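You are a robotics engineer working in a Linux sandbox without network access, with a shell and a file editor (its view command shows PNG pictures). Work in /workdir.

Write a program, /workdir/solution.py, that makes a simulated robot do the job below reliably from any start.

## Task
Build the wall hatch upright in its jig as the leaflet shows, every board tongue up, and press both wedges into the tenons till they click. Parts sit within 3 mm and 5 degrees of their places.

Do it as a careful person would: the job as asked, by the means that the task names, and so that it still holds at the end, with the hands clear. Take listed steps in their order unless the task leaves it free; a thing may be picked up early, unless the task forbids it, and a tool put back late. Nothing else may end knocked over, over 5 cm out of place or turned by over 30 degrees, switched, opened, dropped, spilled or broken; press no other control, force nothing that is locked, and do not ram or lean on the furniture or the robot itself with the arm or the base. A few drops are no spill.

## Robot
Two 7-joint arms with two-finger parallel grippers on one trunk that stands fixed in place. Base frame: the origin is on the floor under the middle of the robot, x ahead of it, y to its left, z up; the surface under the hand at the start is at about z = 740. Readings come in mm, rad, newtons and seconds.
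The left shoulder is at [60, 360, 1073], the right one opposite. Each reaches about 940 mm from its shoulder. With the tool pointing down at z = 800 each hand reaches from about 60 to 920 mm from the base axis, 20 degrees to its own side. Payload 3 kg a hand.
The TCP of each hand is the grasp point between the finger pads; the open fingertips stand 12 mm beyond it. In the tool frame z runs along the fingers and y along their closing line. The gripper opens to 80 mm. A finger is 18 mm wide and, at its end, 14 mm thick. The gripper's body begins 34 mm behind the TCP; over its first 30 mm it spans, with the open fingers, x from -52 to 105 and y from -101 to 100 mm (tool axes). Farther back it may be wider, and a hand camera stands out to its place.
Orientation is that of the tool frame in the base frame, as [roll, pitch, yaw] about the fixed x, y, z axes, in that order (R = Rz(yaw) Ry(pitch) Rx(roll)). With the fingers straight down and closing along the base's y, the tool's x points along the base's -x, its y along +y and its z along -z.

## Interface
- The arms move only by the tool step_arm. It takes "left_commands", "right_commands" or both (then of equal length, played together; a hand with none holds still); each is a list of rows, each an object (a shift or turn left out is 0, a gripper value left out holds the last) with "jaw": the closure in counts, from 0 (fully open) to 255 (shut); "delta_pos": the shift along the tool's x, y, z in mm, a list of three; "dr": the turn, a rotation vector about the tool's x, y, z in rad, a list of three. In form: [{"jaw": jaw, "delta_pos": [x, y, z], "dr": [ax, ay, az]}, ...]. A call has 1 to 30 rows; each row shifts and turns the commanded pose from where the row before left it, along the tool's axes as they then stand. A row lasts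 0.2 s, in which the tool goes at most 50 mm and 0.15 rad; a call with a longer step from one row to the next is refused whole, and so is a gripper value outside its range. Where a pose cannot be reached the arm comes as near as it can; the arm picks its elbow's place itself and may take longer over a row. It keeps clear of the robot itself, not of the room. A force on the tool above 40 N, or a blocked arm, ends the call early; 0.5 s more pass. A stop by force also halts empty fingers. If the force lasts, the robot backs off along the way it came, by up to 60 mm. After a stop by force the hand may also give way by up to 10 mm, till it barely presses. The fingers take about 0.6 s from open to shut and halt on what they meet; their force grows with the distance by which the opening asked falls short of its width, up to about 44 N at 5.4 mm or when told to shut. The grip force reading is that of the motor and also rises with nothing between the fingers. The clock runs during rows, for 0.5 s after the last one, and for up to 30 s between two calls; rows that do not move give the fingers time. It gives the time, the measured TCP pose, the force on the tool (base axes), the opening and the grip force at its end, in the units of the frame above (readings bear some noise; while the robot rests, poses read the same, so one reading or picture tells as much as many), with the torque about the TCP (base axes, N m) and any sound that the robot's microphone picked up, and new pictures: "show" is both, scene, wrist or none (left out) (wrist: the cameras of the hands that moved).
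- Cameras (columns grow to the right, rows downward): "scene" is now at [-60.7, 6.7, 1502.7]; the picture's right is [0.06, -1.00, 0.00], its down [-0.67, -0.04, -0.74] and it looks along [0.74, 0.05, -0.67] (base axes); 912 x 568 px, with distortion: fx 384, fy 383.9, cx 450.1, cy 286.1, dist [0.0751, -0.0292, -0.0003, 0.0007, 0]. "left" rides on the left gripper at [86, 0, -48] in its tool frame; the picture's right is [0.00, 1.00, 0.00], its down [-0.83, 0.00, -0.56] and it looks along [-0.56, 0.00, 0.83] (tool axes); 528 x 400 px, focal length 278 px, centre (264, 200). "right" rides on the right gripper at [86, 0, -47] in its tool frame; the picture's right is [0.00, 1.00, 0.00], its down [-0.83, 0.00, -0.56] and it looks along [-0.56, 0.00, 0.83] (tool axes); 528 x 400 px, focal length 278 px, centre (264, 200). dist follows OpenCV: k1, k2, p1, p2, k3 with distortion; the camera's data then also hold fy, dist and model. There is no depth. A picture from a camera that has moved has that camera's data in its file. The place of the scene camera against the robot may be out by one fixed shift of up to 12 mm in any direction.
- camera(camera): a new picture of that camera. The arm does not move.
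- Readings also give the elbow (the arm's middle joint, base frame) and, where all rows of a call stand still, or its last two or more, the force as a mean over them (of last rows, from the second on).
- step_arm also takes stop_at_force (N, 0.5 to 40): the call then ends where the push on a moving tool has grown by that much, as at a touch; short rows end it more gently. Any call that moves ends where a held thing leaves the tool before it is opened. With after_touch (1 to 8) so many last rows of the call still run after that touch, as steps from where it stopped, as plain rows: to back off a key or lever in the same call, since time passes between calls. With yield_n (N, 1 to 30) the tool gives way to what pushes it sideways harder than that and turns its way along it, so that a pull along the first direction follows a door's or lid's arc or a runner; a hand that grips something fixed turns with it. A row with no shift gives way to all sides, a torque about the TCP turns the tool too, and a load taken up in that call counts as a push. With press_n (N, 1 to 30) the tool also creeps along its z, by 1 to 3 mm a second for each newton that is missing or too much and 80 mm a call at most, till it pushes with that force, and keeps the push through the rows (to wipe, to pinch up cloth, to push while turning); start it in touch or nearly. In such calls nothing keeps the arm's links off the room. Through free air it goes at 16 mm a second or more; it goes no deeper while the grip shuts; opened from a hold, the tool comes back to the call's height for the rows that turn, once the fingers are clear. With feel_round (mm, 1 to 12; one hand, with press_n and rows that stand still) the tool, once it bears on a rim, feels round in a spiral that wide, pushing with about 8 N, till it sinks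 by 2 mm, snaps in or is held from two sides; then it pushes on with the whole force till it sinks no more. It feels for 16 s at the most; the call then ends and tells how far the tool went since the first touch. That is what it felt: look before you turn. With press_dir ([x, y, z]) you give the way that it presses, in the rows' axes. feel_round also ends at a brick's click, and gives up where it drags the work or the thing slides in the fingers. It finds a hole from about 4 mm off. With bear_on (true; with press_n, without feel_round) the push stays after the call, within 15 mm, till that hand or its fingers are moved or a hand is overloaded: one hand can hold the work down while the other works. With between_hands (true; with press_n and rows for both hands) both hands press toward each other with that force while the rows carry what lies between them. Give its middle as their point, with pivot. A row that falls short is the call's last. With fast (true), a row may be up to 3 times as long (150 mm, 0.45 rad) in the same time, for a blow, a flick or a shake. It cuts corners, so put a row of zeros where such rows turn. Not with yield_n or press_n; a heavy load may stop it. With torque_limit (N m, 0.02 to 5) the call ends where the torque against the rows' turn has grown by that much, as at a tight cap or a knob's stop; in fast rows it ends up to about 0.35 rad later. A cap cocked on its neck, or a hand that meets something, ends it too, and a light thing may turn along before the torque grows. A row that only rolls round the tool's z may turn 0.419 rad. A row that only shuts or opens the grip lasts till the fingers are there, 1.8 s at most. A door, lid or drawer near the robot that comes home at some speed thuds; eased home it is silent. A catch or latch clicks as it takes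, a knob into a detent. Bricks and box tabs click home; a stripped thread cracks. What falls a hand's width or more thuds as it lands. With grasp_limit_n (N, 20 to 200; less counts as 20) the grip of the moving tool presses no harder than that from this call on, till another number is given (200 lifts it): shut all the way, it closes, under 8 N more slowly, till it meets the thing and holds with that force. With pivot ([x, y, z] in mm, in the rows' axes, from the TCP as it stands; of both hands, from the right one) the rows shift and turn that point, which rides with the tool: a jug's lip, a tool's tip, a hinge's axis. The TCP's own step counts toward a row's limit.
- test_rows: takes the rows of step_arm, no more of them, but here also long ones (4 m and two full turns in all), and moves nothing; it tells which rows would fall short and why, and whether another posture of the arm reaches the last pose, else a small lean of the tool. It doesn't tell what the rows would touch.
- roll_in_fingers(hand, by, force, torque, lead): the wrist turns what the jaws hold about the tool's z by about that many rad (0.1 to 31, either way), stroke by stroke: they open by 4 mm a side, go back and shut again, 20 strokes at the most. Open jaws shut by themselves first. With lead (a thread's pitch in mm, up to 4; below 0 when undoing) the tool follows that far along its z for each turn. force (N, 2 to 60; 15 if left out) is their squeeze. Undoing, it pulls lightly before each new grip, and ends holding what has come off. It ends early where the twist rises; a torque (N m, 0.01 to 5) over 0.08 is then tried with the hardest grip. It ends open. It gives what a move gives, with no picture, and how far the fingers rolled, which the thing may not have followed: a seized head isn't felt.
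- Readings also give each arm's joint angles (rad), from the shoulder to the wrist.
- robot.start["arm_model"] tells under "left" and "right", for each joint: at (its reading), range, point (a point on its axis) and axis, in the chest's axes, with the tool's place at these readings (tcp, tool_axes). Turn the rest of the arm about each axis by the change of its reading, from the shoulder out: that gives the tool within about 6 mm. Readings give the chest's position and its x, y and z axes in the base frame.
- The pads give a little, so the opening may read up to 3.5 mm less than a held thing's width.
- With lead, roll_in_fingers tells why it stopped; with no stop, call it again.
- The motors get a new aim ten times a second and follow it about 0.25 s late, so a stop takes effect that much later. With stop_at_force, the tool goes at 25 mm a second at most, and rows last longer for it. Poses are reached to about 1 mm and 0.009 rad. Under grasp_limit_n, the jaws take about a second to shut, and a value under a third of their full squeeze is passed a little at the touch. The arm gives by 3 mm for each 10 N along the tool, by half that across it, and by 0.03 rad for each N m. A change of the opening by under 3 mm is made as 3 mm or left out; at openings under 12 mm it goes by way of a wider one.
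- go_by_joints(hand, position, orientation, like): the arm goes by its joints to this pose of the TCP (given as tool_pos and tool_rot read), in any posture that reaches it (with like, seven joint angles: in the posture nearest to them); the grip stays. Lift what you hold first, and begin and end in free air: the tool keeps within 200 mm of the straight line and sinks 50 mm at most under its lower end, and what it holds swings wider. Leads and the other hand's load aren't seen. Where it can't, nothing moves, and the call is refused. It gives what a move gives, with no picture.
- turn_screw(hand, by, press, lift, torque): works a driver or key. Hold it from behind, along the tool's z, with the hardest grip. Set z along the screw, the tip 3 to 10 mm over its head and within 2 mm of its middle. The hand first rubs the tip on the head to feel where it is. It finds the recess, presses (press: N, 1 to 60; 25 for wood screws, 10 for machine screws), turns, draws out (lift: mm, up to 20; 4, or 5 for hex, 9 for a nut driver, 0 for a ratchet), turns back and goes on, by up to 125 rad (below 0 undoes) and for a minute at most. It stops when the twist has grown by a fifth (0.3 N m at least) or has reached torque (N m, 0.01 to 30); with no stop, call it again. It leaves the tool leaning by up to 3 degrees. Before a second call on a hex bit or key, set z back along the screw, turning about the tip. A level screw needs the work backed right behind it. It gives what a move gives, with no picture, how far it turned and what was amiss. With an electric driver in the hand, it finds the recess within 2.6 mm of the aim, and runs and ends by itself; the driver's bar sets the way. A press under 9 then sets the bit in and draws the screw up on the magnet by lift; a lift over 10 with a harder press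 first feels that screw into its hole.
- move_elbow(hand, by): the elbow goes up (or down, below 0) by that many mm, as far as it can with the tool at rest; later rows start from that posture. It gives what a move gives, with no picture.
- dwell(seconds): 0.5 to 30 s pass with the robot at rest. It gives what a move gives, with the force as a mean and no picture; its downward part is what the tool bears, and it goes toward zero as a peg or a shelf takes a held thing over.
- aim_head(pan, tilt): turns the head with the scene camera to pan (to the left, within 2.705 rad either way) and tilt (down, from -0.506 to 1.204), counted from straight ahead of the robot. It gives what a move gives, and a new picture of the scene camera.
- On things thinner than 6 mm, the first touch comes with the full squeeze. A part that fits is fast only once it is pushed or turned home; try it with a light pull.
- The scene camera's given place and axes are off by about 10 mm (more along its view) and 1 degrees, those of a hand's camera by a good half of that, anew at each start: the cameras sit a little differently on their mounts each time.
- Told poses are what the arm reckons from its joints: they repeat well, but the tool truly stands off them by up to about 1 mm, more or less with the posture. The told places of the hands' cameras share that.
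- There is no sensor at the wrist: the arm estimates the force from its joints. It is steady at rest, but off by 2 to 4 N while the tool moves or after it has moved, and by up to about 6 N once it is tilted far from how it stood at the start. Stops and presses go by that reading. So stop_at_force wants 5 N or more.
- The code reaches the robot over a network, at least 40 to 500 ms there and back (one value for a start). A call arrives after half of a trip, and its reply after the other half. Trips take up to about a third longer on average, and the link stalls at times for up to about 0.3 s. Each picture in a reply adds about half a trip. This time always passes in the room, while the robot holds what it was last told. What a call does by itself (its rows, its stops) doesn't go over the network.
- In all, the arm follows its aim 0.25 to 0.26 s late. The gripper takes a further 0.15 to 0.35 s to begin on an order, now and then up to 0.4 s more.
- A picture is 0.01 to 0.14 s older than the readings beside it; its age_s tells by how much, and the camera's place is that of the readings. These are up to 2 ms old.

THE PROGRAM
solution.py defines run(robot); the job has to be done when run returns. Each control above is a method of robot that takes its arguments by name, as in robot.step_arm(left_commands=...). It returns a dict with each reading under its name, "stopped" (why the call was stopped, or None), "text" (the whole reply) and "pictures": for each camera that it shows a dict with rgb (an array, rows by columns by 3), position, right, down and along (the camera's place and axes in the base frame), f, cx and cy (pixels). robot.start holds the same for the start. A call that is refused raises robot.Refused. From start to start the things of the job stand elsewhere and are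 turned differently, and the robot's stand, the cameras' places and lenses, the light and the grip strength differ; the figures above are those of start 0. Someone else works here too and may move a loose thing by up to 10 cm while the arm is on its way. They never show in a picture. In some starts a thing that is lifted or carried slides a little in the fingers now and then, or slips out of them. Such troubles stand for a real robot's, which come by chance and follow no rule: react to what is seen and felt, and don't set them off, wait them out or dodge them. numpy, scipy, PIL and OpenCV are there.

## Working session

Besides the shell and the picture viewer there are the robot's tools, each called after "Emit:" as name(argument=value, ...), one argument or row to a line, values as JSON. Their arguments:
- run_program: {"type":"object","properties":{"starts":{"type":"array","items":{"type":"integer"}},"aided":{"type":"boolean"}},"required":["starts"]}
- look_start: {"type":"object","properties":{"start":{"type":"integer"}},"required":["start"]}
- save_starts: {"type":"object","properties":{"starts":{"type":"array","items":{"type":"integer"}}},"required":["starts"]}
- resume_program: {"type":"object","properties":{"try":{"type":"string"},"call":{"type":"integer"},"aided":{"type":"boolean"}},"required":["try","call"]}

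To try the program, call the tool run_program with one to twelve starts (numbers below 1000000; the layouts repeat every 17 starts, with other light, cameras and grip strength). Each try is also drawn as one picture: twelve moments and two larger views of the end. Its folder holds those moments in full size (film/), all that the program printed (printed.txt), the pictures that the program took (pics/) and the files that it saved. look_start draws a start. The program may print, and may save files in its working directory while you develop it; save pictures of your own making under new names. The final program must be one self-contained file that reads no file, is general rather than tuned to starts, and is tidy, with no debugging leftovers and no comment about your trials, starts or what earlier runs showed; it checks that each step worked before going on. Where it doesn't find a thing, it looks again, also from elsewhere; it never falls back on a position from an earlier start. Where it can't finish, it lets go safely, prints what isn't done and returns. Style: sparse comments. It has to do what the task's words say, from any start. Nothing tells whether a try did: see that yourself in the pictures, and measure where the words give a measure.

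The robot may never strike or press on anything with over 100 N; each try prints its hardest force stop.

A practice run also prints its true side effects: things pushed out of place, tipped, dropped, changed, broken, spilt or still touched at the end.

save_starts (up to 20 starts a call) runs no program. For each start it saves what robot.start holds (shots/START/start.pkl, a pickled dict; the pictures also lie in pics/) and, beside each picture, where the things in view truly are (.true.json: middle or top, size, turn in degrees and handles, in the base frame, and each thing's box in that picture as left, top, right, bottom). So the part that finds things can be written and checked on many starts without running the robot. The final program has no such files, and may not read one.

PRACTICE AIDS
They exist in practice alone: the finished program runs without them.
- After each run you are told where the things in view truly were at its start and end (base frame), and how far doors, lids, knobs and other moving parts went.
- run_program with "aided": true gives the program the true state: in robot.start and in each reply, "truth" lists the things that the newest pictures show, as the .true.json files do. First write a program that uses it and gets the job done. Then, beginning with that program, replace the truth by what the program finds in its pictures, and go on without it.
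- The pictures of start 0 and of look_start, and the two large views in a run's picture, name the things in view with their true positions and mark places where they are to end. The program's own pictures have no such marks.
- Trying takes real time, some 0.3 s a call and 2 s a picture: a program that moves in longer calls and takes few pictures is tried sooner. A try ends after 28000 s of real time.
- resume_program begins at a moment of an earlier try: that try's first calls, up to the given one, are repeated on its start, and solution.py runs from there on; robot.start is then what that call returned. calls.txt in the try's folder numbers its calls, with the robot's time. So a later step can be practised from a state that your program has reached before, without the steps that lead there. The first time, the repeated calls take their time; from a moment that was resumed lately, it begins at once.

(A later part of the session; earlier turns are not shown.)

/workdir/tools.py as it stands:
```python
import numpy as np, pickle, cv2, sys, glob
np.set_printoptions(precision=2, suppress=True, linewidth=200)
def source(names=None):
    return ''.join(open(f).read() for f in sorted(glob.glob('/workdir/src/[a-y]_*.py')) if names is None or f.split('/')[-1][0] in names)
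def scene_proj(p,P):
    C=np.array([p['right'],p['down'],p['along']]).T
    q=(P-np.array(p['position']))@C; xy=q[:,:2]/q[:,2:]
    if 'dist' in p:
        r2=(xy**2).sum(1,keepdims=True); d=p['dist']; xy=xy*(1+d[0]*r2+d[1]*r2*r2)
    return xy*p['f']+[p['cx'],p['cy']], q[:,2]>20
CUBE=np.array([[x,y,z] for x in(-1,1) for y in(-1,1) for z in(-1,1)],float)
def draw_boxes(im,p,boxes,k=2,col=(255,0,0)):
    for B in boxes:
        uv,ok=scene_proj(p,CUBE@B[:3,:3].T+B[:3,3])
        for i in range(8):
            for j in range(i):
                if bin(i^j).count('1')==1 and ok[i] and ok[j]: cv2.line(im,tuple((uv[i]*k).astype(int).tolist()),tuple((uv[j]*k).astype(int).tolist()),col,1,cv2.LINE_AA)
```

```bash
cd /workdir && cat src/h_eyes.py
```

```text
# ---------------------------------------------------------------- looking

CALIBRATION = ((0, 80, (0,)), (55, 42, (0,)), (0, 55, (180,)), (0, 75, (90, 270)), (-25, 45, (0,)))
AROUND = ((0, 82, (0, 180)), (-35, 55, (0, 180)), (0, 48, (0, 180)), (55, 55, (0, 180)))
SLIDE_IN_FINGERS = (4, 0.5, 3), (0.8, 2.5, 0.8)
ARM_ERROR = 1.2, 0.15
PLAY_IN_JIG = (0.4, 0.6, 0.3), (0.05, 0.1, 0.14)


class Eyes(Mover):
    """Finds the things on the bench and keeps track of them."""

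    def __init__(self, robot):
        super().__init__(robot)
        self.robot, self.jig, self.last_seen = robot, None, None

    def look(self, arm, target, distance, sides):
        return [arm.shoot() for swing, rise, rolls in sides
                if self.post(arm, self.viewpoints(arm, target, [(distance, swing, rise, roll) for roll in rolls]))]

    def spot_jig(self):
        for pan in (0, 0.5, -0.5):
            picture = self.robot.aim_head(pan=pan, tilt=0.75)['pictures']['scene']
            lens = np.array([[picture['f'], 0, picture['cx']], [0, picture['f'], picture['cy']], [0, 0, 1]])
            straight = cv2.undistort(picture['rgb'], lens, np.array(picture.get('dist', [0] * 5), float))
            view = View({**picture, 'rgb': straight}, told_pose(picture), HAND[:0])
            view.bench_tint = bench_tint(view, self.table)
            if jig := find_fixture([view], JIG, [], self.table):
                return jig
        raise Trouble('the jig is nowhere to be seen')

    def calibrate(self, arm):
        """Works out where the jig stands and how the arm's camera really sits, from several views of the jig."""
        views, tools = [], []
        for distance, side in itertools.product((320, 280, 360), CALIBRATION):
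            for view in self.look(arm, self.jig.middle, distance, [side]):
                views.append(view)
                tools.append(arm.pose)
            if len(views) < 4 or side is not CALIBRATION[-1]:
                continue
            arm.bench_tint = bench_tint(views[0], self.table)
            for view, tool in zip(views, tools):
                view.pose, view.bench_tint = tool @ arm.mount, arm.bench_tint
            if jig := find_fixture(views, JIG, [], self.table):
                doubts = [Doubt(((6, 6, 1), (0, 0, 2)), (jig, jig.pose)), Doubt((7, 0.6), *((view, view.pose) for view in views))]
                fit(views, [jig], doubts + [Doubt((0.5, 0.1), pair) for pair in zip(views, tools)], [])
                if evidence(views, jig, []).convinces:
                    mount = np.mean([inv(tool) @ view.pose for view, tool in zip(views, tools)], 0)
                    arm.mount = aimed(mount[:3, 3], mount[:3, 2], mount[:3, 1])
                    self.jig.pose = jig.pose
                    return views
        raise Trouble(f'the {arm.name} camera does not make out the jig')

    def survey(self):
        for arm in self.arms:
            self.park(arm)
        self.jig = self.spot_jig()
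        self.things.append(self.jig)
        views = []
        for arm in self.arms:
            views += self.calibrate(arm)
            views += self.look(arm, self.jig.middle + 320 * arm.side * Y, 380, AROUND)
            self.park(arm)
        self.table = self.jig.boxes[0, 2, 3] - JIG.size[2] / 2
        for kind in NESTS:
            if fixture := find_fixture(views, kind, self.things, self.table):
                fit(views, [fixture], [Doubt(((3, 3, 0.3), (0, 0, 1.5)), (fixture, fixture.pose))], self.things)
                self.things.append(fixture)
        self.find_missing(views)
        self.map_bench(views)
        self.searching, self.last_seen = False, self.jig.middle

    def map_bench(self, views):
        """Finds the bench's front edge, and fences off whatever is not plain bench behind the jig."""
        grid = bench_grid(self.table)
        free = (from_above(views, PALE, self.table)[0] > 1) | (depth_in(grid + 5 * Z, boxes_of(self.things)) > -25)
        free = cv2.medianBlur(np.uint8(free), 15) > 0
        x, y = grid[:, 0, 0], grid[0, :, 1]
        self.front = np.median(x[free.argmax(0)][free.any(0)]) + 40
        self.sides = np.percentile(y[np.nonzero(free[x < self.jig.middle[0]])[1]], (10, 90))
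        backs = np.where(free | (x < self.jig.middle[0] + 100)[:, None], x[-1], x[:, None]).min(0)
        self.unexplored = [box((backs[n].min(), 1400), (y[n[0]], y[n[-1]] + CELL), (0, self.table + 280))
                           for n in np.array_split(np.arange(len(y)), 16)]

    def find_missing(self, views, likely=()):
        """Looks for the missing parts in the places made for them, then anywhere on the bench."""
        places = [(kinds, t.pose @ pose) for t in self.things for kinds, pose in NESTS.get(t.kind, ())] + list(likely)
        guesses = {Thing(kinds[0], pose): kinds for kinds, pose in places if set(kinds) & set(self.missing())}
        guesses = {guess: kinds for guess, kinds in guesses.items() if all(norm(t.middle - guess.middle) > 10 for t in self.things)}
        for guess, kinds in guesses.items():
            others = self.things + [other for other in guesses if other is not guess]
            readings = {identify(views, Thing(kind, guess.pose), [kind], others) for kind in kinds if kind in self.missing()}
            self.things += [thing for thing in readings if evidence(views, thing, others).convinces][:1]
        region = box((self.front - 50, 1150), 750, (self.table - 5, self.table + 340))
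        while self.missing() and (thing := find_part(views, list(self.missing()), self.things, self.bench, region)):
            self.things.append(thing)

    def look_round(self, spot, distance):
        """Pictures of a spot from sides as different as can be had."""
        around, views = spot + 0.2 * distance * CORNERS * [1, 1, 0], []
        arms = [arm for arm in self.arms if (spot - self.jig.middle)[1] * arm.side > -160]

        def worth(view):
            eye = view.pose[:3, 3]
            novelty = min([0.7] + [norm(eye - other.pose[:3, 3]) / distance for other in views])
            return 2 * novelty + view.shows(around, boxes_of(self.placed.values())).mean() + (eye - spot)[2] / distance / 2

        for arm in arms:
            outlooks = [(distance, RANDOM.uniform(-70, 130), RANDOM.uniform(35, 88), RANDOM.choice([0, 0, 90, 180, 270]))
                        for _ in range(200)]
            found = [(arm.view_from(tool, 80), cost, q, tool) for cost, q, tool in self.viewpoints(arm, spot, outlooks)]
            for _ in range(5 - len(arms)):
                if self.post(arm, [(0.1 * (cost + norm(q - arm.q)) - worth(view), q, tool) for view, cost, q, tool in found]):
                    views.append(arm.shoot())
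        return views

    def review(self, views):
        """Corrects the places of the loose parts, and forgets those that are gone."""
        for part in self.loose():
            before = part.pose
            refit(views, part, self.things)
            verdict = evidence(views, part, self.things)
            if verdict.refutes:
                self.things.remove(part)
            elif not verdict.convinces:
                part.pose = before

    def search(self, seats):
        """Looks for the missing parts, outward from where one was last seen; in full if the seats can't do without."""
        middle, kind = self.jig.middle, seats[0].kind
        near = np.clip(self.last_seen, middle - [150, 500, 0], middle + [120, 500, 0])
        far = [(middle + [x, y, 0], 350) for x in (-100, 120) for y in range(-450, 451, 300)]
        close = [(middle + [x, y, 0], 210) for x in (-120, 30, 150) for y in range(-490, 491, 140)]
        looks = sorted(far + close, key=lambda look: norm(look[0] - near) + (look[1] < 300) * 400 * (kind is not WEDGE))
        likely = [((kind,), seat.place()) for seat in seats]
        self.searching = True
        try:
            for count, (spot, distance) in enumerate([(near, 330), (near, 220), *looks]):
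                views = self.look_round(spot, distance)
                if len(views) > 1:
                    self.review(views)
                    self.find_missing(views, likely)
                if not self.missing() or count > 0 and self.loose(kind):
                    return
        finally:
            self.searching = False
        raise Unfinishable(f'can not find the {kind.name}')

    def check_pick(self, arm, part):
        view, turns = arm.shoot(), np.array([0.6, 0.6, 1]) * (0.7 + 80 / part.kind.size.max())
        fit([view], [part], [Doubt(((2, 2, 0.8), turns), (part, frame(part.middle)))], self.things, tries=12)
        if not evidence([view], part, self.things)._replace(short_edges=np.nan).convinces:
            raise Lost(part)

    def watch(self, observer, part, references, doubts, views, tolerance, keep_clear=HAND[:0], at_least=0):
        """Adds views until they should tell, within the tolerance, where a part's marks are against the nearest references."""
        marks = carry(part.pose, part.kind.marks)
        things = [part] + [t for t in references if t in self.things]
        nearest = [max(things[1:], key=lambda t: depth_in(mark, t.boxes), default=references[0]) for mark in marks]
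        G = np.concatenate([motion(mark[None], part, doubts) - motion(mark[None], other, doubts) for mark, other in zip(marks, nearest)])

        def spread(*more):
            H = np.eye(G.shape[2]) + sum(information(view, things, doubts, self.things) for view in more) + known
            return np.sqrt((G @ inv(H) * G).sum((1, 2)).max())

        def in_sight(view):
            share = view.shows(around, boxes_of(t for t in self.things if t not in things)).mean()
            return share - norm(view.pose[:3, 3] - marks.mean(0)) / 1000

        around = (marks[:, None] + 15 * CORNERS).reshape(-1, 3)
        for count in range(max(2, at_least)):
            known = sum(information(view, things, doubts, self.things) for view in views)
            if count >= at_least and spread() < tolerance:
                return
            options = []
            if clearance(observer.body, keep_clear) > 20:
                options.append((max(spread(observer.view_from(observer.pose, observer.width)) / tolerance, 0.8) - 0.1, None, None))
            if not options or options[0][0] > 0.9 or count or at_least > 1:
                outlooks = [(130 + RANDOM.uniform(0, 18) ** 2, RANDOM.uniform(-50, 90), RANDOM.uniform(10, 75),
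                             RANDOM.choice([0, 0, 0, 90, 180, 270])) for _ in range(300)]
                found = [(observer.view_from(tool, 80), cost, q, tool)
                         for cost, q, tool in self.viewpoints(observer, marks.mean(0) - 10 * Z, outlooks, keep_clear)]
                found.sort(key=lambda option: 0.03 * option[1] - in_sight(option[0]) + RANDOM.uniform(0, 0.3))
                options = options[:not count] + [(max(spread(view) / tolerance, 0.8) + 0.03 * cost, q, tool)
                                                 for view, cost, q, tool in found[:30]]
            if self.post(observer, options):
                views.append(observer.shoot())

    def play_of(self, supports, *riders):
        """The doubts about placed parts: the whole has play in the jig, and each part in its joints."""
        parts = [t for t in supports if t is not self.jig]
        whole = Doubt(PLAY_IN_JIG, *((t, self.jig.pose) for t in (*parts, *riders)))
        return [whole] + [Doubt(leeway(t.kind, 0.25), (t, t.pose)) for t in parts if t.kind is not TONGUED_RAIL]

    def measure(self, arm, supports=(), tolerance=2.8, keep_clear=None, stay=False):
        """Finds how the load sits in the hand, and against its supports; with stay, the other hand keeps its place."""
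        part, own = arm.load, arm.shoot()
        views, keep_clear = [own] + [arm.other.shoot() for _ in range(stay)], arm.body if keep_clear is None else keep_clear
        doubts = [Doubt(SLIDE_IN_FINGERS, (part, arm.pose)), Doubt(ARM_ERROR, (part, arm.pose), (own, arm.pose)), *self.play_of(supports)]
        for attempt in range(1 if stay else 3):
            if not stay:
                self.watch(arm.other, part, supports or [own], doubts, views, tolerance, keep_clear, 2 * bool(attempt))
            before = {owner: owner.pose for owner in (*supports, *views)}
            readings = []
            for pose in self.poses_in_hand(arm, views):
                for owner in before:
                    owner.pose = before[owner]
                part.pose = pose
                fit(views, [part, *supports], doubts + [wobble(view) for view in views], self.things)
                verdict = evidence(views, part, self.things)
                readings.append((verdict.odds - 15 * bool(readings), verdict, {t: t.pose for t in (part, *supports)}))
                if verdict.convinces and not verdict.short_edges < 0.42:
                    break
            _, verdict, poses = max(readings, key=lambda reading: reading[0])
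            for owner, pose in (before | poses if verdict.convinces else before).items():
                owner.pose = pose
            if verdict.convinces:
                arm.grip = inv(part.pose) @ arm.pose
                return
        part.pose = arm.pose @ inv(arm.grip)
        raise Trouble(f'can not make out the {part.kind.name} in the {arm.name} hand')

    def poses_in_hand(self, arm, views):
        """Yields the expected pose of the load, then others that the pictures suggest."""
        yield arm.pose @ inv(arm.grip)
        known = [t for t in self.things if t is not arm.load]
        seeds = np.array([arm.pose @ turn(Y, a) @ shift(0, 0, z) @ inv(arm.grip) for a in range(-80, 81, 2) for z in range(-9, 10, 3)])
        yield from best_guesses([Clues(view, arm.load.kind.colour, known) for view in views], arm.load.kind, seeds, count=3)

    def locate_seated(self, part, supports, observer, looks):
        """Measures a part that was let go in its seat."""
        doubts = [Doubt(((0.6, 0.6, 4), (1.2, 0.6, 0.6)), (part, part.pose @ frame(part.kind.marks.mean(0))))]
        doubts += self.play_of(supports, part)
        views, expected = [], part.pose
        for attempt in range(2):
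            self.watch(observer, part, supports, doubts, views, 1.3, observer.other.body, looks + attempt)
            part.pose = expected
            fit(views, [part, *supports], doubts + [wobble(view) for view in views], self.things)
            if evidence(views, part, self.things).convinces:
                return
        raise Lost(part)
```

```bash
cd /workdir && cat src/i_job.py
```

```text
# ---------------------------------------------------------------- the job

ENTRY, SEATED, PRESSED_HOME = 12, 2.0, 3.0
GOES_PER_SEAT, GOES_PER_GRIP = 24, 4


def level(pose, like):
    """The pose's place and long axis, upright and heading as the other pose."""
    return aimed(pose[:3, 3], Z, pose[:3, 1] * np.sign(pose[:3, 1] @ like[:3, 1]))


class Job(Eyes):
    def __init__(self, robot):
        super().__init__(robot)
        self.steps = list(self.leaflet())

    def leaflet(self):
        """The leaflet's steps; the seats within one may be filled in any order."""
        placed, stiles = self.placed, ['left stile', 'right stile']

        def on_rail(side):
            offset = shift(0, side * (MORTISE_Y + TENON_Y), RAIL_HEIGHT) @ turn(Z, 90 + 90 * side)
            return lambda: level(placed['bottom rail'].pose, self.jig.pose) @ offset

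        def between_stiles(z):
            def place():
                left, right = (carry(placed[name].pose, [0, TENON_Y, STILE_BODY]) for name in stiles)
                return aimed((left + right) / 2 + Z * z, Z, left - right)
            return place

        def in_tenon(name):
            return lambda: level(placed[name].pose @ shift(0, TENON_Y, STILE_BODY + HEAD - 20), self.jig.pose)

        yield [Seat('bottom rail', TONGUED_RAIL, lambda: self.jig.pose, JIG_WALL, ['jig'])]
        yield [Seat(name, STILE, on_rail(side), FOOT, ['bottom rail', 'jig']) for name, side in zip(stiles, (1, -1))]
        for n, kind in enumerate([PALE_BOARD] * 4 + [SLOTTED_BOARD, PALE_BOARD]):
            depth, falls = STILE_BODY - n * BOARD_HEIGHT, (0, 20, 40) if n < 3 else (0,)
            yield [Seat(f'board {n + 1}', kind, between_stiles(-depth), depth, stiles, (-40, 0, 1), falls)]
        yield [Seat('top rail', GROOVED_RAIL, between_stiles(0), HEAD, stiles)]
        yield [Seat(name.replace('stile', 'wedge'), WEDGE, in_tenon(name), 20, [name, 'top rail'], falls=(0, 6))
               for name in stiles]

    def supports(self, seat):
        return [self.placed.get(name, self.jig) for name in seat.supports]

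    def clicked(self):
        return any(sound in arm.heard for arm in self.arms for sound in ('snap', 'click'))

    def pick(self, seats):
        """Takes a part for the seats, first of all one that lies against the work; gives the arm that holds it."""
        parts, work = self.loose(seats[0].kind), boxes_of([self.jig, *self.placed.values()])
        parts = [part for part in parts if clearance(part.boxes, work) < 10] or parts
        plan = self.plan_pick(parts, seats)
        if not plan and (nudge := self.plan_nudge(parts, seats)):
            self.nudge(*nudge)
        plan = plan or self.plan_pick(parts, seats, least=-3.0)
        if not plan:
            raise Lost(parts[0])
        part, arm, i, tilt, q = plan
        grip, width, above = part.kind.grips[i], part.kind.widths[i], shift(0, 0, self.lift_for(part))
        self.travel(arm, q, above @ tilted(part.pose @ grip, tilt))
        arm.jaws(width + abs(tilt) / 2 + SLACK)
        self.check_pick(arm, part)
        tool = tilted(part.pose @ grip, tilt)
        arm.slide(above @ tool, stride=15)
        arm.slide(tool, stop_at_force=12)
        if norm((arm.pose - tool)[:3, 3]) < 3:
            arm.jaws(0)
            if -3.5 < arm.width - width < 2 + abs(tilt) / 2:
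                arm.hold(part, grip)
                arm.heard = arm.other.heard = ''
                arm.slide(above @ tool, stride=12)
                return arm
            arm.jaws(width + abs(tilt) / 2 + SLACK)
        arm.slide(above @ tool)
        raise Lost(part)

    def nudge(self, part, way, press):
        """Drags a part over the bench with the fingertips, after which it has to be found anew."""
        arm, q, path = press
        arm.jaws(0)
        self.travel(arm, q, path[0])
        if arm.lower(path[2, 2, 3] - 6, 7) > 1:
            arm.bear_down(way, 8)
            part.pose = frame(way) @ part.pose
        arm.slide(shift(0, 0, HOVER) @ arm.aim)
        raise Lost(part)

    def put_down(self, arm):
        tool, q = self.plan_rest(arm)
        self.travel(arm, q, shift(0, 0, HOVER) @ tool)
        arm.lower(tool[2, 3] - 4, 8)
        arm.load = None
        arm.jaws(arm.width + SLACK)
        arm.slide(shift(0, 0, HOVER) @ tool)

    def hand_over(self, giver, seats):
        part, taker = giver.load, giver.other
        pose, i, q_giver, q_taker = self.plan_handover(giver, seats)
        grip, width, back = part.kind.grips[i], part.kind.widths[i], shift(0, 0, -HOVER)
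        self.travel(giver, q_giver, pose @ giver.grip)
        self.travel(taker, q_taker, pose @ grip @ back)
        taker.jaws(width + SLACK + 6)
        self.measure(giver, stay=True)
        tool = part.pose @ grip
        if gap_between(part, pose) > 15:
            return
        taker.slide(tool @ back, stride=15)
        if taker.slide(tool, stop_at_force=12):
            taker.jaws(0)
            if abs(taker.width - width) < 3:
                taker.hold(part, inv(part.pose) @ taker.pose)
                giver.load = None
                giver.jaws(giver.width + SLACK + 6)
                giver.slide(giver.aim @ back)
                return
            taker.jaws(width + SLACK + 6)
        taker.slide(tool @ back)

    def insert(self, arm, seat, q, flip, fall):
        part, staging = arm.load, seat.path(flip, fall)[0]
        self.travel(arm, q, staging @ arm.grip)
        body = arm.boxes(arm.q, arm.on_tool, arm.pose)
        way = [body] + [frame(Z * z - seat.staging) @ body for z in (0, -seat.depth / 2, -seat.depth)]
        self.measure(arm, self.supports(seat), 0.8, np.concatenate(way))
        if gap_between(part, staging) > 8:
            return
        staging, goal = seat.path(flip, fall)[0] @ arm.grip, seat.place() @ flip @ arm.grip
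        above = shift(0, 0, seat.depth + 4) @ goal
        arm.slide(staging, stride=10)
        try:
            if not (arm.slide(above, stop_at_force=10) and self.enter(arm, seat, goal[2, 3], fall)):
                arm.slide(shift(0, 0, above[2, 3] - arm.aim[2, 3]) @ arm.aim, stride=10)
                arm.slide(staging)
                return
            arm.load, part.pose = None, seat.place() @ flip
            arm.jaws(arm.width + SLACK + 3)
        finally:
            if not arm.load:
                arm.slide(way_out(arm.aim, above[2, 3] - arm.aim[2, 3]))
        self.confirm(seat, part, arm.other)

    def enter(self, arm, seat, bottom, fall):
        """Takes the load down into its seat, feeling for the way where it is caught; tells whether to let it go."""
        part, entered = arm.load, bottom + seat.depth - ENTRY
        if arm.lower(entered, 9) > 3:
            arm.feel_in()
            if arm.lower(entered, 9) > 3:
                return False
        if len(part.kind.marks) > 1:
            expected = carry(part.pose, part.kind.marks)
            try:
                self.measure(arm, self.supports(seat), stay=True)
            except Lost:
                raise
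            except Trouble:
                return False
            if (carry(part.pose, part.kind.marks) - expected)[:, 2].max() > 5:
                return False
        if arm.lower(bottom + (fall or -3), 16) + fall > 50:
            return False
        if part.kind is WEDGE and not fall and not self.clicked():
            arm.lower(bottom - 12, 30)
        return True

    def confirm(self, seat, part, observer):
        """Checks that a part sits in its seat, and presses it home where it stands proud. A wedge has to click."""
        for attempt in range(5):
            if part.kind is WEDGE and self.clicked():
                return self.accept(seat, part)
            self.locate_seated(part, self.supports(seat), observer, 1 + bool(attempt))
            heights = seat.heights(part)
            if not seat.holds(part):
                break
            if part.kind is not WEDGE and heights.max() < (SEATED if attempt < 2 else PRESSED_HOME):
                return self.accept(seat, part)
            if 0 < attempt < 4:
                observer = self.press_home(part, part.kind.marks[heights.argmax()], heights.max()) or observer
        seat.misfits += 1
        raise Lost(part)

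    def accept(self, seat, part):
        """Books a part as placed; the joints tell where the placed parts are better than the last pictures."""
        self.placed[seat.name], self.setbacks = part, 0
        for filled in (seat for step in self.steps for seat in step if seat.name in self.placed):
            self.placed[filled.name].pose = filled.home(self.placed[filled.name])

    def press_home(self, part, mark, proud):
        """Presses a part down with shut fingertips, as near to a mark as they get; gives the hand that stayed free."""
        end = part.kind.middle * Z + mark * Y
        points = np.linspace(end * [1, 0.9, 1], part.kind.middle, 5) if len(part.kind.marks) > 1 else end[None]
        if press := self.plan_press(part, carry(part.pose, points), -proud * Z):
            arm, q, path = press
            arm.jaws(0)
            self.travel(arm, q, path[0])
            arm.lower(path[-2, 2, 3] - 12, 30 if part.kind is WEDGE else 18)
            arm.slide(path[0])
            return arm.other
        return None

    def advance(self, seats):
        """One go at getting a part nearer to one of the seats."""
        arm = next((arm for arm in self.arms if arm.load), None)
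        if not arm:
            if self.missing():
                self.search(seats)
            for seat, part in itertools.product(seats, self.loose(seats[0].kind)):
                if seat.holds(part) and seat.misfits < 2:
                    return self.confirm(seat, part, self.arms[int(part.middle[1] < 0)])
            arm = self.pick(seats)
            for seat in seats:
                seat.misfits = 0
        part, arm.goes = arm.load, arm.goes + 1
        if arm.goes > GOES_PER_GRIP:
            self.put_down(arm)
            raise Lost(part)
        self.measure(arm)
        options = [(seat, *self.rate_placings(arm, part, seat, arm.grip[None], [arm.width])) for seat in seats]
        seat, costs, starts, ways = min(options, key=lambda option: option[1][0])
        if np.isfinite(costs[0]):
            return self.insert(arm, seat, starts[0], *ways[0])
        return self.hand_over(arm, seats)

    def fill(self, step):
        """Keeps at one step of the leaflet until its seats are filled."""
        reason = 'it does not go in'
        for go in itertools.count():
            seats = [seat for seat in step if seat.name not in self.placed]
            if not seats:
                return
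            if go == GOES_PER_SEAT * len(step):
                raise Unfinishable(f'gave up on the {seats[0].name}: {reason}')
            try:
                self.advance(seats)
            except Trouble as trouble:
                reason = trouble
                self.setbacks += 1
                if isinstance(trouble, Lost):
                    self.last_seen = trouble.thing.middle
                    self.things.remove(trouble.thing)

    def let_go(self):
        """Puts down what the hands still hold and takes them clear."""
        for arm in self.arms:
            with contextlib.suppress(Trouble):
                if arm.load:
                    self.put_down(arm)
        for arm in self.arms:
            with contextlib.suppress(Trouble):
                self.park(arm)


def run(robot):
    job = Job(robot)
    try:
        job.survey()
        for step in job.steps:
            job.fill(step)
    except (Trouble, Unfinishable, robot.Refused) as reason:
        undone = [seat.name for step in job.steps for seat in step if seat.name not in job.placed]
        print(f'Stopped, {reason}. Not done: {", ".join(undone)}.')
    else:
        print('The hatch is built and both wedges have clicked.')
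    job.let_go()
```

```bash
cd /workdir && ls runs | tail -20; cat ev.py; cat lc.py; cat off.py; cat sh.py; cat fo.py; ls runs/021_start1 | head -20; grep -n "BUMP\|force" runs/021_start1/log.txt | head -20
```

```text
014_start7
014_start8
014_start9
015_start6
016_start1
017_start1
018_start1
019_start1
020_start0
020_start10
020_start2
020_start3
020_start4
020_start5
020_start6
020_start8
021_start1
021_start2
021_start4
021_start5
#!/usr/bin/env python
# ev.py run [from to]: main events only
import sys,re
run=sys.argv[1]; a,b=(int(sys.argv[2]),int(sys.argv[3])) if len(sys.argv)>2 else (0,9999); c=0
for l in open(f'/workdir/runs/{run}/log.txt'):
    l=re.sub(r' +',' ',l).replace('[ ','[').strip(); w=l.split()
    if not w: continue
    n=w[1] if w[0] in('>','=','!!','DROP') and len(w)>1 else w[0]
    if n.isdigit() and w[1:2]!=['views']: c=int(n)
    if not a<=c<=b: continue
    if w[0] in('DROP','FOUND','still','!!','PLACED') or w[0]=='=' and w[2].startswith('plan') or w[0]=='>' and w[2] in('hand_over','put_down','press_home') or 'stopped' in l and 'go_b' in l:
        l=re.sub(r'plan_(pick|nudge) .* ->',r'\1',l).replace('hatch board','').replace('lost track of a','lost').replace('z-axis','z').replace('x-axis','x')
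        print(l[:190])
#!/usr/bin/env python
# lc.py run from to [g]: compact log between call numbers; g keeps joint moves
import sys,re
run,a,b=sys.argv[1],int(sys.argv[2]),int(sys.argv[3]); c=0; last=None; rep=0
for l in open(f'/workdir/runs/{run}/log.txt'):
    l=re.sub(r' +',' ',l).replace('[ ','[').strip(); w=l.split()
    if not w: continue
    n=w[1] if w[0] in('>','=','!!') and len(w)>1 else w[0]
    if n.isdigit() and w[1:2]!=['views']: c=int(n)
    if not a<=c<=b: continue
    if len(sys.argv)<5 and (' shot ' in l or 'go_b' in l and '{' not in l): continue
    l=re.sub(r' \[(-?[\d.]+ *){7}\]','',l)
    if l==last: continue
    last=l; print(l[:230])
from tools import *
import time, json, os
exec(source())
BYNAME={k.name:k for k in [JIG,HOLDER,RACK,*PARTS]}
class R:
    class Refused(Exception): pass
def six(T): return np.r_[T[:3,3],np.degrees(rotation_vector(T[:3,:3]))].round(2)
def job_at(f):
    r=R(); r.start=pickle.load(open('shots/0/start.pkl','rb'))
    J=Job(r); d=pickle.load(open(f,'rb')); J.d=d
    J.things=[Thing(BYNAME[n],p) for n,p in d['things']]; J.jig=J.things[0]
    J.searching=False; J.sides=(-480,480); J.last_seen=J.jig.middle
    for k in ('front','table','unexplored','sides'):
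        if k in d: setattr(J,k,d[k])
    J.placed.update({n:J.things[i] for n,i in d.get('placed',{}).items()})
    for a in J.arms:
        s=d['arms'][a.name]; a.q,a.pose,a.aim,a.width,a.mount,a.bench_tint=s['q'],s['pose'],s['pose'],s['width'],s['mount'],s['tint']
        if s['load'] is not None: a.hold(J.things[s['load']],inv(J.things[s['load']].pose)@a.pose)
    return J
def load(f,like=None):
    J=job_at(f); d=J.d; a=J.arms[d['cam']=='right']; p=dict(d['picture']); p['rgb']=cv2.imdecode(p['rgb'],1); a.picture=p
    if like is not None:
        b=like.arms[d['cam']=='right']; a.mount,a.bench_tint=b.mount,b.bench_tint
    v=a.view_from(a.pose,a.width); v.J=J; v.arm=a; v.name=f; v.d=d
    return v
def draw(v,things,k=2,others=None):
    im=cv2.resize(np.ascontiguousarray(v.rgb[...,::-1]),None,fx=k,fy=k,interpolation=cv2.INTER_CUBIC)
    for t in things:
        px=v.outline(t,things if others is None else others,12/k).pixels
        for p in px: cv2.circle(im,tuple((((p+.5)*k-.5)*16).round().astype(int).tolist()),10,(0,255,255) if t.kind.colour==GREEN else (255,0,0),-1,cv2.LINE_AA,4)
    cv2.putText(im,v.name.split('/')[-1][:-4],(4,14),0,.45,(0,0,255),1,cv2.LINE_AA)
    return im
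def grid(ims,cols,out='v/a.png'):
    ims=list(ims)
    while len(ims)%cols: ims.append(ims[0]*0)
    cv2.imwrite(out,np.vstack([np.hstack(ims[i:i+cols]) for i in range(0,len(ims),cols)]))
def pk(run,n): return glob.glob(f'runs/{run:03d}_*/{n:03d}_*.pkl' if isinstance(run,int) else f'runs/{run}/{n:03d}_*.pkl')[0]
#!/usr/bin/env python
# sh.py run cols scale n... [@n: draw the things as known at that shot]
from off import *
run,cols,k=sys.argv[1],int(sys.argv[2]),float(sys.argv[3])
at=[a for a in sys.argv[4:] if a[0]=='@']; ns=[int(a) for a in sys.argv[4:] if a[0] not in '@-']
if '-r' in sys.argv: ns=[n for n in range(ns[0],ns[1]+1) if glob.glob(f'runs/{run}/{n:03d}_*.pkl')]
J=job_at(pk(run,int(at[0][1:]))) if at else None
views=[load(pk(run,n)) for n in ns]
grid([draw(v,[] if '-n' in sys.argv else (J or v.J).things,k) for v in views],cols)
#!/usr/bin/env python
import sys,re,glob,numpy as np
rows=[]
for f in sorted(sum((glob.glob(f'/workdir/runs/{r}*/log.txt') for r in sys.argv[1:]),[])):
    ev={}; c=0
    for l in open(f):
        l=re.sub(r' +',' ',l).replace('[ ','[').strip(); w=l.split()
        if w and w[0].isdigit() and w[1]!='views': c=int(w[0])
        m=re.match(r'(\d+) views (.*?\]) (E.*)',l)
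        if m: ev[m[2]]=(m[1],m[3])
        m=re.match(r"FOUND (.*?)\[(.*?)\].*\('(.*?)', \[(.*?)\]",l)
        if m:
            p=np.array(m[2].split(),float); t=np.array(m[4].split(','),float)
            rows.append((np.linalg.norm(p-t)>7,f.split('/')[-2][4:],c,m[1],p.round().astype(int).tolist(),*ev.get(f'{m[1]}[{m[2]}]',('?','?'))))
for r in rows:
    if r[0]: print('BAD',*r[1:])
for k in sorted({r[3] for r in rows}):
    E=np.array([[float(x) for x in r[-1][2:-1].split()] for r in rows if not r[0] and r[3]==k and r[-1]!='?'])
    if len(E): print(k,len(E),'min',np.nanmin(E,0),'10%',np.nanpercentile(E,10,0).round(2),'median',np.nanmedian(E,0))
006_left.pkl
010_left.pkl
013_left.pkl
015_left.pkl
019_left.pkl
022_left.pkl
025_left.pkl
027_left.pkl
029_left.pkl
033_right.pkl
038_right.pkl
041_right.pkl
043_right.pkl
047_right.pkl
050_right.pkl
053_right.pkl
055_right.pkl
057_right.pkl
062_left.pkl
067_left.pkl
865:      447 866.3 r step [715.3, -312.0, 784.8] w 0.0 [0.1, -0.7, 0.0] [ 0.18  0.74 -0.11  1.76  0.12  0.64  0.29] {'stopped in row 4 (right hand)': "the force on the tool changed by as much as was asked; the commanded pose now lies on the row's line, as far along as the tool got"}
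906:      463 901.1 r step [707.7, -305.1, 784.7] w 0.0 [-0.2, -0.4, 0.0] [ 0.17  0.73 -0.09  1.79  0.11  0.63  1.22] {'stopped in row 4 (right hand)': "the force on the tool changed by as much as was asked; the commanded pose now lies on the row's line, as far along as the tool got"}
987:      494 969.5 r step [703.6, -307.0, 784.6] w 0.0 [1.0, -0.8, 1.1] [ 0.15  0.72 -0.07  1.81  0.08  0.62 -0.39] {'stopped in row 4 (right hand)': "the force on the tool changed by as much as was asked; the commanded pose now lies on the row's line, as far along as the tool got"}
1027:      509 1002.4 r step [703.0, -305.0, 785.9] w 0.0 [1.1, -1.0, 0.9] [ 0.11  0.72 -0.05  1.78  0.33  0.69  1.17] {'stopped in row 4 (right hand)': "the force on the tool changed by as much as was asked; the commanded pose now lies on the row's line, as far along as the tool got"}
1066:      524 1036.4 r step [703.1, -305.1, 786.2] w 0.0 [1.3, -0.4, 0.4] [ 0.01  0.76  0.06  1.68  0.09  0.85 -2.58] {'stopped in row 4 (right hand)': "the force on the tool changed by as much as was asked; the commanded pose now lies on the row's line, as far along as the tool got"}
1108:      541 1078.5 r step [704.1, -307.6, 784.8] w 0.0 [1.0, -0.8, 0.7] [ 0.17  0.72 -0.09  1.81  0.1   0.62  0.61] {'stopped in row 4 (right hand)': "the force on the tool changed by as much as was asked; the commanded pose now lies on the row's line, as far along as the tool got"}
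1147:      557 1113.5 r step [704.1, -306.5, 784.7] w 0.0 [0.7, -1.2, 0.2] [ 0.15  0.72 -0.07  1.81  0.08  0.62  0.33] {'stopped in row 4 (right hand)': "the force on the tool changed by as much as was asked; the commanded pose now lies on the row's line, as far along as the tool got"}
1188:      573 1147.4 r step [704.7, -315.5, 784.7] w 0.0 [0.2, 0.6, 1.1] [ 0.06  0.72  0.01  1.81 -0.01  0.62 -2.48] {'stopped in row 4 (right hand)': "the force on the tool changed by as much as was asked; the commanded pose now lies on the row's line, as far along as the tool got"}
1250:      598 1201.8 r step [703.7, -314.9, 784.8] w 0.0 [0.9, 0.7, 0.5] [ 0.09  0.71 -0.02  1.81  0.02  0.61 -1.54] {'stopped in row 4 (right hand)': "the force on the tool changed by as much as was asked; the commanded pose now lies on the row's line, as far along as the tool got"}
1289:      612 1233.4 r step [706.9, -313.3, 784.7] w 0.0 [0.5, 0.7, 0.5] [ 0.12  0.72 -0.05  1.8   0.06  0.62 -0.05] {'stopped in row 4 (right hand)': "the force on the tool changed by as much as was asked; the commanded pose now lies on the row's line, as far along as the tool got"}
1329:      627 1266.1 r step [705.7, -312.3, 785.9] w 0.0 [0.1, 0.4, 1.2] [ 0.07  0.69 -0.    1.89  0.3   0.46 -1.09] {'stopped in row 4 (right hand)': "the force on the tool changed by as much as was asked; the commanded pose now lies on the row's line, as far along as the tool got"}
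1370:      643 1302.5 r step [707.1, -313.7, 784.5] w 0.0 [0.0, -0.4, 0.4] [ 0.37  0.75 -0.31  1.79  0.35  0.65  1.89] {'stopped in row 4 (right hand)': "the force on the tool changed by as much as was asked; the commanded pose now lies on the row's line, as far along as the tool got"}
1412:      659 1336.9 r step [687.5, -317.2, 784.8] w 9.4 [1.1, 0.3, 0.5] [ 0.15  0.68 -0.08  1.9   0.1   0.56  0.42] {'stops so far': '1, the hardest at 40 N', 'stopped in row 4 (right hand)': 'the force on the tool passed its limit at 40 N (the readings are from after the stop); the commanded pose is now the measured one'}
1451:      675 1370.6 r step [707.1, -314.7, 784.6] w 0.0 [2.7, -0.4, 0.8] [ 0.13  0.72 -0.06  1.8   0.07  0.62  1.27] {'stops so far': '1, the hardest at 40 N', 'stopped in row 4 (right hand)': "the force on the tool changed by as much as was asked; the commanded pose now lies on the row's line, as far along as the tool got"}
1495:      694 1413.9 r step [703.7, -304.5, 784.5] w 0.0 [1.0, 0.3, 0.9] [ 0.1   0.71 -0.02  1.81  0.02  0.61 -1.76] {'stops so far': '1, the hardest at 40 N', 'stopped in row 4 (right hand)': "the force on the tool changed by as much as was asked; the commanded pose now lies on the row's line, as far along as the tool got"}
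1535:      709 1446.0 r step [707.1, -287.3, 784.8] w 0.0 [1.1, -0.5, 0.4] [ 0.11  0.73  0.    1.79 -0.01  0.62 -1.54] {'stops so far': '1, the hardest at 40 N', 'stopped in row 4 (right hand)': "the force on the tool changed by as much as was asked; the commanded pose now lies on the row's line, as far along as the tool got"}
1575:      724 1477.6 r step [702.6, -288.6, 785.1] w 10.1 [2.6, -0.4, -0.1] [ 0.13  0.72 -0.02  1.81  0.02  0.62 -0.66] {'stops so far': '2, the hardest at 40 N', 'stopped in row 4 (right hand)': 'the force on the tool passed its limit at 40 N (the readings are from after the stop); the commanded pose is now the measured one'}
```

```bash
cd /workdir && ./lc.py 021_start1 644 665 g; ./lc.py 021_start1 712 728 g
```

```text
644 1304.3 r step [687.0, -321.7, 784.4] w 0.0 [5.2, 3.0, 5.0]
645 1305.7 r step [685.0, -323.4, 835.1] w 0.0 [1.1, 0.0, -1.3]
!! 645 nudge Lost lost track of a pale board
> 645 search [board 4]
> 645 look_round 330
646 1308.2 r go_b [648.5, -361.6, 977.3] w 0.0 [0.8, -1.0, 1.3]
647 1309.8 r step [648.6, -361.6, 977.3] w 79.9 [0.8, -0.9, 1.2]
648 shot right
649 1311.9 r go_b [654.1, -510.2, 888.1] w 79.9 [1.2, 1.3, 2.4]
650 shot right
651 1314.7 r go_b [579.5, -408.3, 859.9] w 79.9 [2.1, -0.9, 1.5]
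652 1316.5 r go_b [544.8, -268.4, 929.2] w 79.9 [0.9, -0.5, -0.3]
653 shot right
654 1319.9 r go_b [542.4, -394.1, 922.9] w 79.9 [-0.5, 0.5, 0.1]
655 shot right
4 views slotted board[745.7 -304.5 764.7] E(948 0.53 0.59 0.96)
4 views wedge[659.2 24.2 764.8] E(27 0.73 nan 0.97)
4 views wedge[659.6 -25. 764.6] E(25 0.72 nan 0.92)
4 views grooved rail[826.3 439.8 755.9] E(54 0.54 nan 1.00)
4 views pale board[984.8 -291. 747.9] E(530 0.52 0.41 1.00)
4 views pale board[644.4 -306.9 768.9] E(-506 0.19 0.05 0.74)
4 views pale board[696.2 -307.8 768.7] E(-5 0.29 0.13 1.00)
4 views pale board[791.2 -304.7 768.5] E(-347 0.15 0.10 0.75)
4 views pale board[843.5 -304.9 768.2] E(-333 0.16 0.06 0.73)
4 views pale board[893.6 -303.8 764. ] E(-232 0.16 0.03 0.86)
4 views pale board[785.4 -0.1 912.6] E(0 nan nan nan)
4 views pale board[704. -315.8 766. ] E(821 0.76 0.56 1.00)
4 views pale board[697.9 -316.2 769.9] E(993 0.66 0.33 0.99)
4 views pale board[698. -316.1 769.8] E(994 0.66 0.32 0.99)
4 views pale board[704. -315.8 766. ] E(782 0.74 0.54 1.00)
4 views pale board[697.9 -316.2 770. ] E(984 0.66 0.31 0.99)
FOUND pale board[697.9 -316.2 770. ] z-axis x-axis ('pale hatch board', [701.0, -316.0, 766.0], -90.0, 91)
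> 655 pick [board 4]
= 655 plan_pick [pale board[984.8 -291. 747.9] pale board[697.9 -316.2 770. ]] [board 4] -> None
= 655 plan_nudge [pale board[984.8 -291. 747.9] pale board[697.9 -316.2 770. ]] [board 4] -> [pale board[697.9 -316.2 770. ] [right . .]]
> 655 nudge pale board[697.9 -316.2 770. ] [right . .]
656 1329.8 r step [542.4, -393.9, 922.8] w 0.0 [-0.5, 0.6, 0.3]
657 1332.3 r go_b [697.6, -316.5, 843.7] w 0.0 [-0.4, -0.3, 0.5]
658 1335.6 r step [698.2, -316.9, 784.6] w 0.0 [0.4, 0.1, 3.9]
= 658 lower right 783.0 7 -> 1.6
659 1336.9 r step [687.5, -317.2, 784.8] w 9.4 [1.1, 0.3, 0.5] {'stops so far': '1, the hardest at 40 N', 'stopped in row 4 (right hand)': 'the force on the tool passed its limit at 40 N (the readings are from after the stop); the
660 1338.3 r step [687.6, -317.4, 839.8] w 0.0 [0.6, -0.2, -1.1] {'stops so far': '1, the hardest at 40 N'}
!! 660 nudge Lost lost track of a pale board
> 660 search [board 4]
> 660 look_round 330
661 1340.2 r go_b [652.1, -307.5, 981.7] w 0.0 [0.9, -0.6, 0.0] {'stops so far': '1, the hardest at 40 N'}
662 1342.1 r step [652.0, -307.5, 981.6] w 79.6 [1.0, -0.5, 0.0] {'stops so far': '1, the hardest at 40 N'}
663 shot right
664 1344.1 r go_b [678.0, -471.3, 925.1] w 79.6 [1.7, 0.1, 2.5] {'stops so far': '1, the hardest at 40 N'}
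665 shot right
712 1450.9 r go_b [691.2, -304.5, 982.8] w 0.0 [0.1, 1.3, -0.8] {'stops so far': '1, the hardest at 40 N'}
713 1452.5 r step [691.2, -304.4, 983.1] w 79.9 [0.1, 1.3, -0.7] {'stops so far': '1, the hardest at 40 N'}
714 shot right
715 1454.7 r go_b [590.5, -148.5, 905.2] w 79.9 [-1.3, 3.0, -0.4] {'stops so far': '1, the hardest at 40 N'}
716 shot right
717 1456.9 r go_b [579.1, -292.8, 870.6] w 79.9 [1.5, 1.6, -1.2] {'stops so far': '1, the hardest at 40 N'}
718 1458.9 r go_b [647.5, -441.1, 930.1] w 79.9 [1.8, -0.7, 0.9] {'stops so far': '1, the hardest at 40 N'}
719 shot right
720 1462.0 r go_b [542.5, -329.7, 933.9] w 79.9 [0.7, 0.0, 0.3] {'stops so far': '1, the hardest at 40 N'}
721 shot right
4 views slotted board[744.7 -305. 765.4] E(919 0.52 0.57 0.98)
4 views wedge[659.6 24.3 765.2] E(18 0.79 nan 0.96)
4 views wedge[659.6 -25.3 764.4] E(27 0.73 nan 0.90)
4 views grooved rail[826.8 440. 757.4] E(28 0.51 nan 1.00)
4 views pale board[984.7 -291.1 748.9] E(632 0.53 0.45 1.00)
4 views pale board[644.2 -304.9 765.9] E(-527 0.10 0.06 0.84)
4 views pale board[691.8 -305.3 769.6] E(-172 0.26 0.09 1.00)
4 views pale board[794.5 -305.8 768.1] E(-442 0.13 0.06 0.79)
4 views pale board[843.8 -305.1 766.5] E(-431 0.11 0.08 0.80)
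4 views pale board[892.6 -305.2 768.1] E(-291 0.22 0.04 0.83)
4 views pale board[785.3 -0.1 912.2] E(0 nan nan nan)
4 views pale board[698.1 -290.8 769.4] E(723 0.60 0.38 0.99)
4 views pale board[703.4 -289.4 766.4] E(966 0.69 0.55 1.00)
4 views pale board[698.4 -289.3 766.6] E(681 0.63 0.42 1.00)
4 views pale board[703.5 -289.3 766.3] E(968 0.69 0.55 1.00)
4 views pale board[703.5 -289.3 766.3] E(966 0.69 0.56 1.00)
FOUND pale board[703.5 -289.3 766.3] z-axis x-axis ('pale hatch board', [701.0, -289.0, 766.0], -90.0, 91)
> 721 pick [board 4]
= 721 plan_pick [pale board[984.7 -291.1 748.9] pale board[703.5 -289.3 766.3]] [board 4] -> None
= 721 plan_nudge [pale board[984.7 -291.1 748.9] pale board[703.5 -289.3 766.3]] [board 4] -> [pale board[703.5 -289.3 766.3] [right . .]]
> 721 nudge pale board[703.5 -289.3 766.3] [right . .]
722 1472.5 r step [542.6, -329.7, 933.8] w 0.0 [0.8, 0.0, 0.3] {'stops so far': '1, the hardest at 40 N'}
723 1474.5 r go_b [703.9, -289.1, 840.4] w 0.0 [1.2, -0.2, 0.3] {'stops so far': '1, the hardest at 40 N'}
724 1477.6 r step [702.6, -288.6, 785.1] w 10.1 [2.6, -0.4, -0.1] {'stops so far': '2, the hardest at 40 N', 'stopped in row 4 (right hand)': 'the force on the tool passed its limit at 40 N (the readings are from after the stop); 
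= 724 lower right 779.3 7 -> 5.8
725 1480.8 r step [655.0, -338.1, 784.8] w 0.0 [1.7, 1.2, 9.1] {'stops so far': '2, the hardest at 40 N'}
726 1482.2 r step [653.9, -338.6, 834.6] w 0.0 [1.7, -0.3, -0.7] {'stops so far': '2, the hardest at 40 N'}
!! 726 nudge Lost lost track of a pale board
> 726 search [board 4]
> 726 look_round 330
727 1484.0 r go_b [620.4, -364.9, 978.4] w 0.0 [2.5, 0.3, -1.3] {'stops so far': '2, the hardest at 40 N'}
728 1485.8 r step [620.1, -364.7, 978.7] w 79.6 [2.3, 0.1, -1.1] {'stops so far': '2, the hardest at 40 N'}
```

```bash
cd /workdir && ./fo.py 021; sed -n 1,200p runs/020_start0/log.txt | grep "views" | head -30
```

```text
BAD start2 606 pale board [734, 400, 791] 4 E(24 0.44 0.37 0.96)
BAD start2 627 pale board [894, -306, 767] 4 E(10 nan 0.52 0.75)
BAD start4 544 pale board [784, -1, 913] 4 E(16 0.81 nan nan)
BAD start4 684 slotted board [783, -2, 948] 6 E(89 0.69 nan nan)
BAD start4 819 slotted board [759, 306, 791] 6 E(22 0.48 0.34 1.00)
BAD start4 856 slotted board [755, 428, 778] 4 E(250 0.35 0.26 0.89)
BAD start4 872 slotted board [1017, 109, 768] 4 E(37 0.61 nan 0.80)
BAD start4 1049 slotted board [1009, 16, 761] 4 E(19 nan nan nan)
BAD start4 1070 slotted board [983, 235, 774] 6 E(41 0.50 0.52 0.87)
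BAD start4 1118 slotted board [845, 22, 884] 4 E(46 0.52 0.50 0.97)
BAD start5 303 pale board [784, 0, 877] 4 E(14 0.70 nan nan)
BAD start5 688 slotted board [785, 0, 948] 4 E(13 0.84 nan nan)
BAD start5 756 slotted board [785, 0, 948] 4 E(12 0.84 nan nan)
BAD start5 939 slotted board [785, 0, 948] 4 E(11 nan nan nan)
pale board 92 min [3.48e+02 4.80e-01 2.80e-01 9.30e-01] 10% [7.791e+02 5.300e-01 4.500e-01 9.900e-01] median [8.9e+02 6.2e-01 5.2e-01 1.0e+00]
slotted board 21 min [7.73e+02 5.60e-01 5.90e-01 9.80e-01] 10% [8.07e+02 5.70e-01 6.60e-01 9.90e-01] median [1.208e+03 6.000e-01 6.800e-01 1.000e+00]
stile 9 min [6.47e+02 4.80e-01 4.30e-01 1.00e+00] 10% [6.798e+02 5.000e-01 4.500e-01 1.000e+00] median [7.77e+02 6.00e-01 5.00e-01 1.00e+00]
tongued rail 4 min [1.198e+03 5.500e-01 4.400e-01 1.000e+00] 10% [1.1992e+03 5.6000e-01 4.5000e-01 1.0000e+00] median [1.244e+03 5.950e-01 5.550e-01 1.000e+00]
    5 views jig[784.3  -0.  747.3] E(3666 0.70 0.59 1.00)
    5 views jig[785.    0.9 746.5] E(3831 0.74 0.60 1.00)
    18 views pale board[ 646. -305.  767.] E(1636 0.63 0.40 0.96)
    18 views slotted board[ 646.  -305.3  767.1] E(1696 0.60 0.40 0.01)
    18 views slotted board[ 695.7 -304.1  766.9] E(1621 0.62 0.40 0.00)
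    18 views pale board[ 695.8 -303.9  767. ] E(1626 0.65 0.42 0.99)
    18 views pale board[ 746.2 -304.1  765.9] E(2032 0.66 0.55 0.00)
    18 views slotted board[ 746.3 -303.9  765.8] E(2131 0.64 0.54 1.00)
    18 views pale board[ 796.1 -304.2  765.9] E(1931 0.69 0.46 0.98)
    18 views pale board[ 846.1 -304.   765.6] E(1805 0.71 0.46 0.85)
    18 views pale board[ 895.5 -304.1  765.8] E(1665 0.58 0.39 0.99)
    18 views wedge[660.1  25.3 765.1] E(195 0.63 0.61 0.93)
    18 views wedge[660.4 -24.5 764.7] E(214 0.68 0.63 0.91)
    18 views tongued rail[805.9 203.  757.2] E(3789 0.57 0.64 1.00)
    18 views tongued rail[806.  202.9 757.2] E(2376 0.62 0.67 0.99)
    18 views tongued rail[805.9 203.  757.2] E(3804 0.57 0.65 1.00)
    18 views tongued rail[805.9 202.9 757.2] E(2376 0.62 0.67 1.00)
    18 views stile[783.7 276.6 753.6] E(1905 0.63 0.35 1.00)
    18 views stile[783.1 276.7 753.5] E(2105 0.64 0.49 1.00)
    18 views stile[808.  202.7 757.5] E(1353 0.54 0.22 1.00)
    18 views stile[831.8 350.6 753.6] E(1338 0.60 0.52 1.00)
    18 views grooved rail[805.9 202.9 757.5] E(3169 0.60 0.61 1.00)
    18 views grooved rail[806.  202.9 757.2] E(2393 0.62 0.66 1.00)
    18 views grooved rail[806.  202.9 757.2] E(2377 0.62 0.66 0.99)
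    18 views grooved rail[805.9 202.8 757.5] E(3135 0.60 0.60 1.00)
    18 views tongued rail[805.9 203.  757.2] E(3801 0.57 0.64 1.00)
    18 views stile[783.1 276.7 753.5] E(2021 0.66 0.50 1.00)
    18 views stile[783.8 276.6 753.6] E(1822 0.64 0.36 1.00)
    18 views stile[832.1 350.5 753.6] E(1212 0.58 0.38 1.00)
    18 views stile[831.8 350.5 753.6] E(1337 0.59 0.51 1.00)
```

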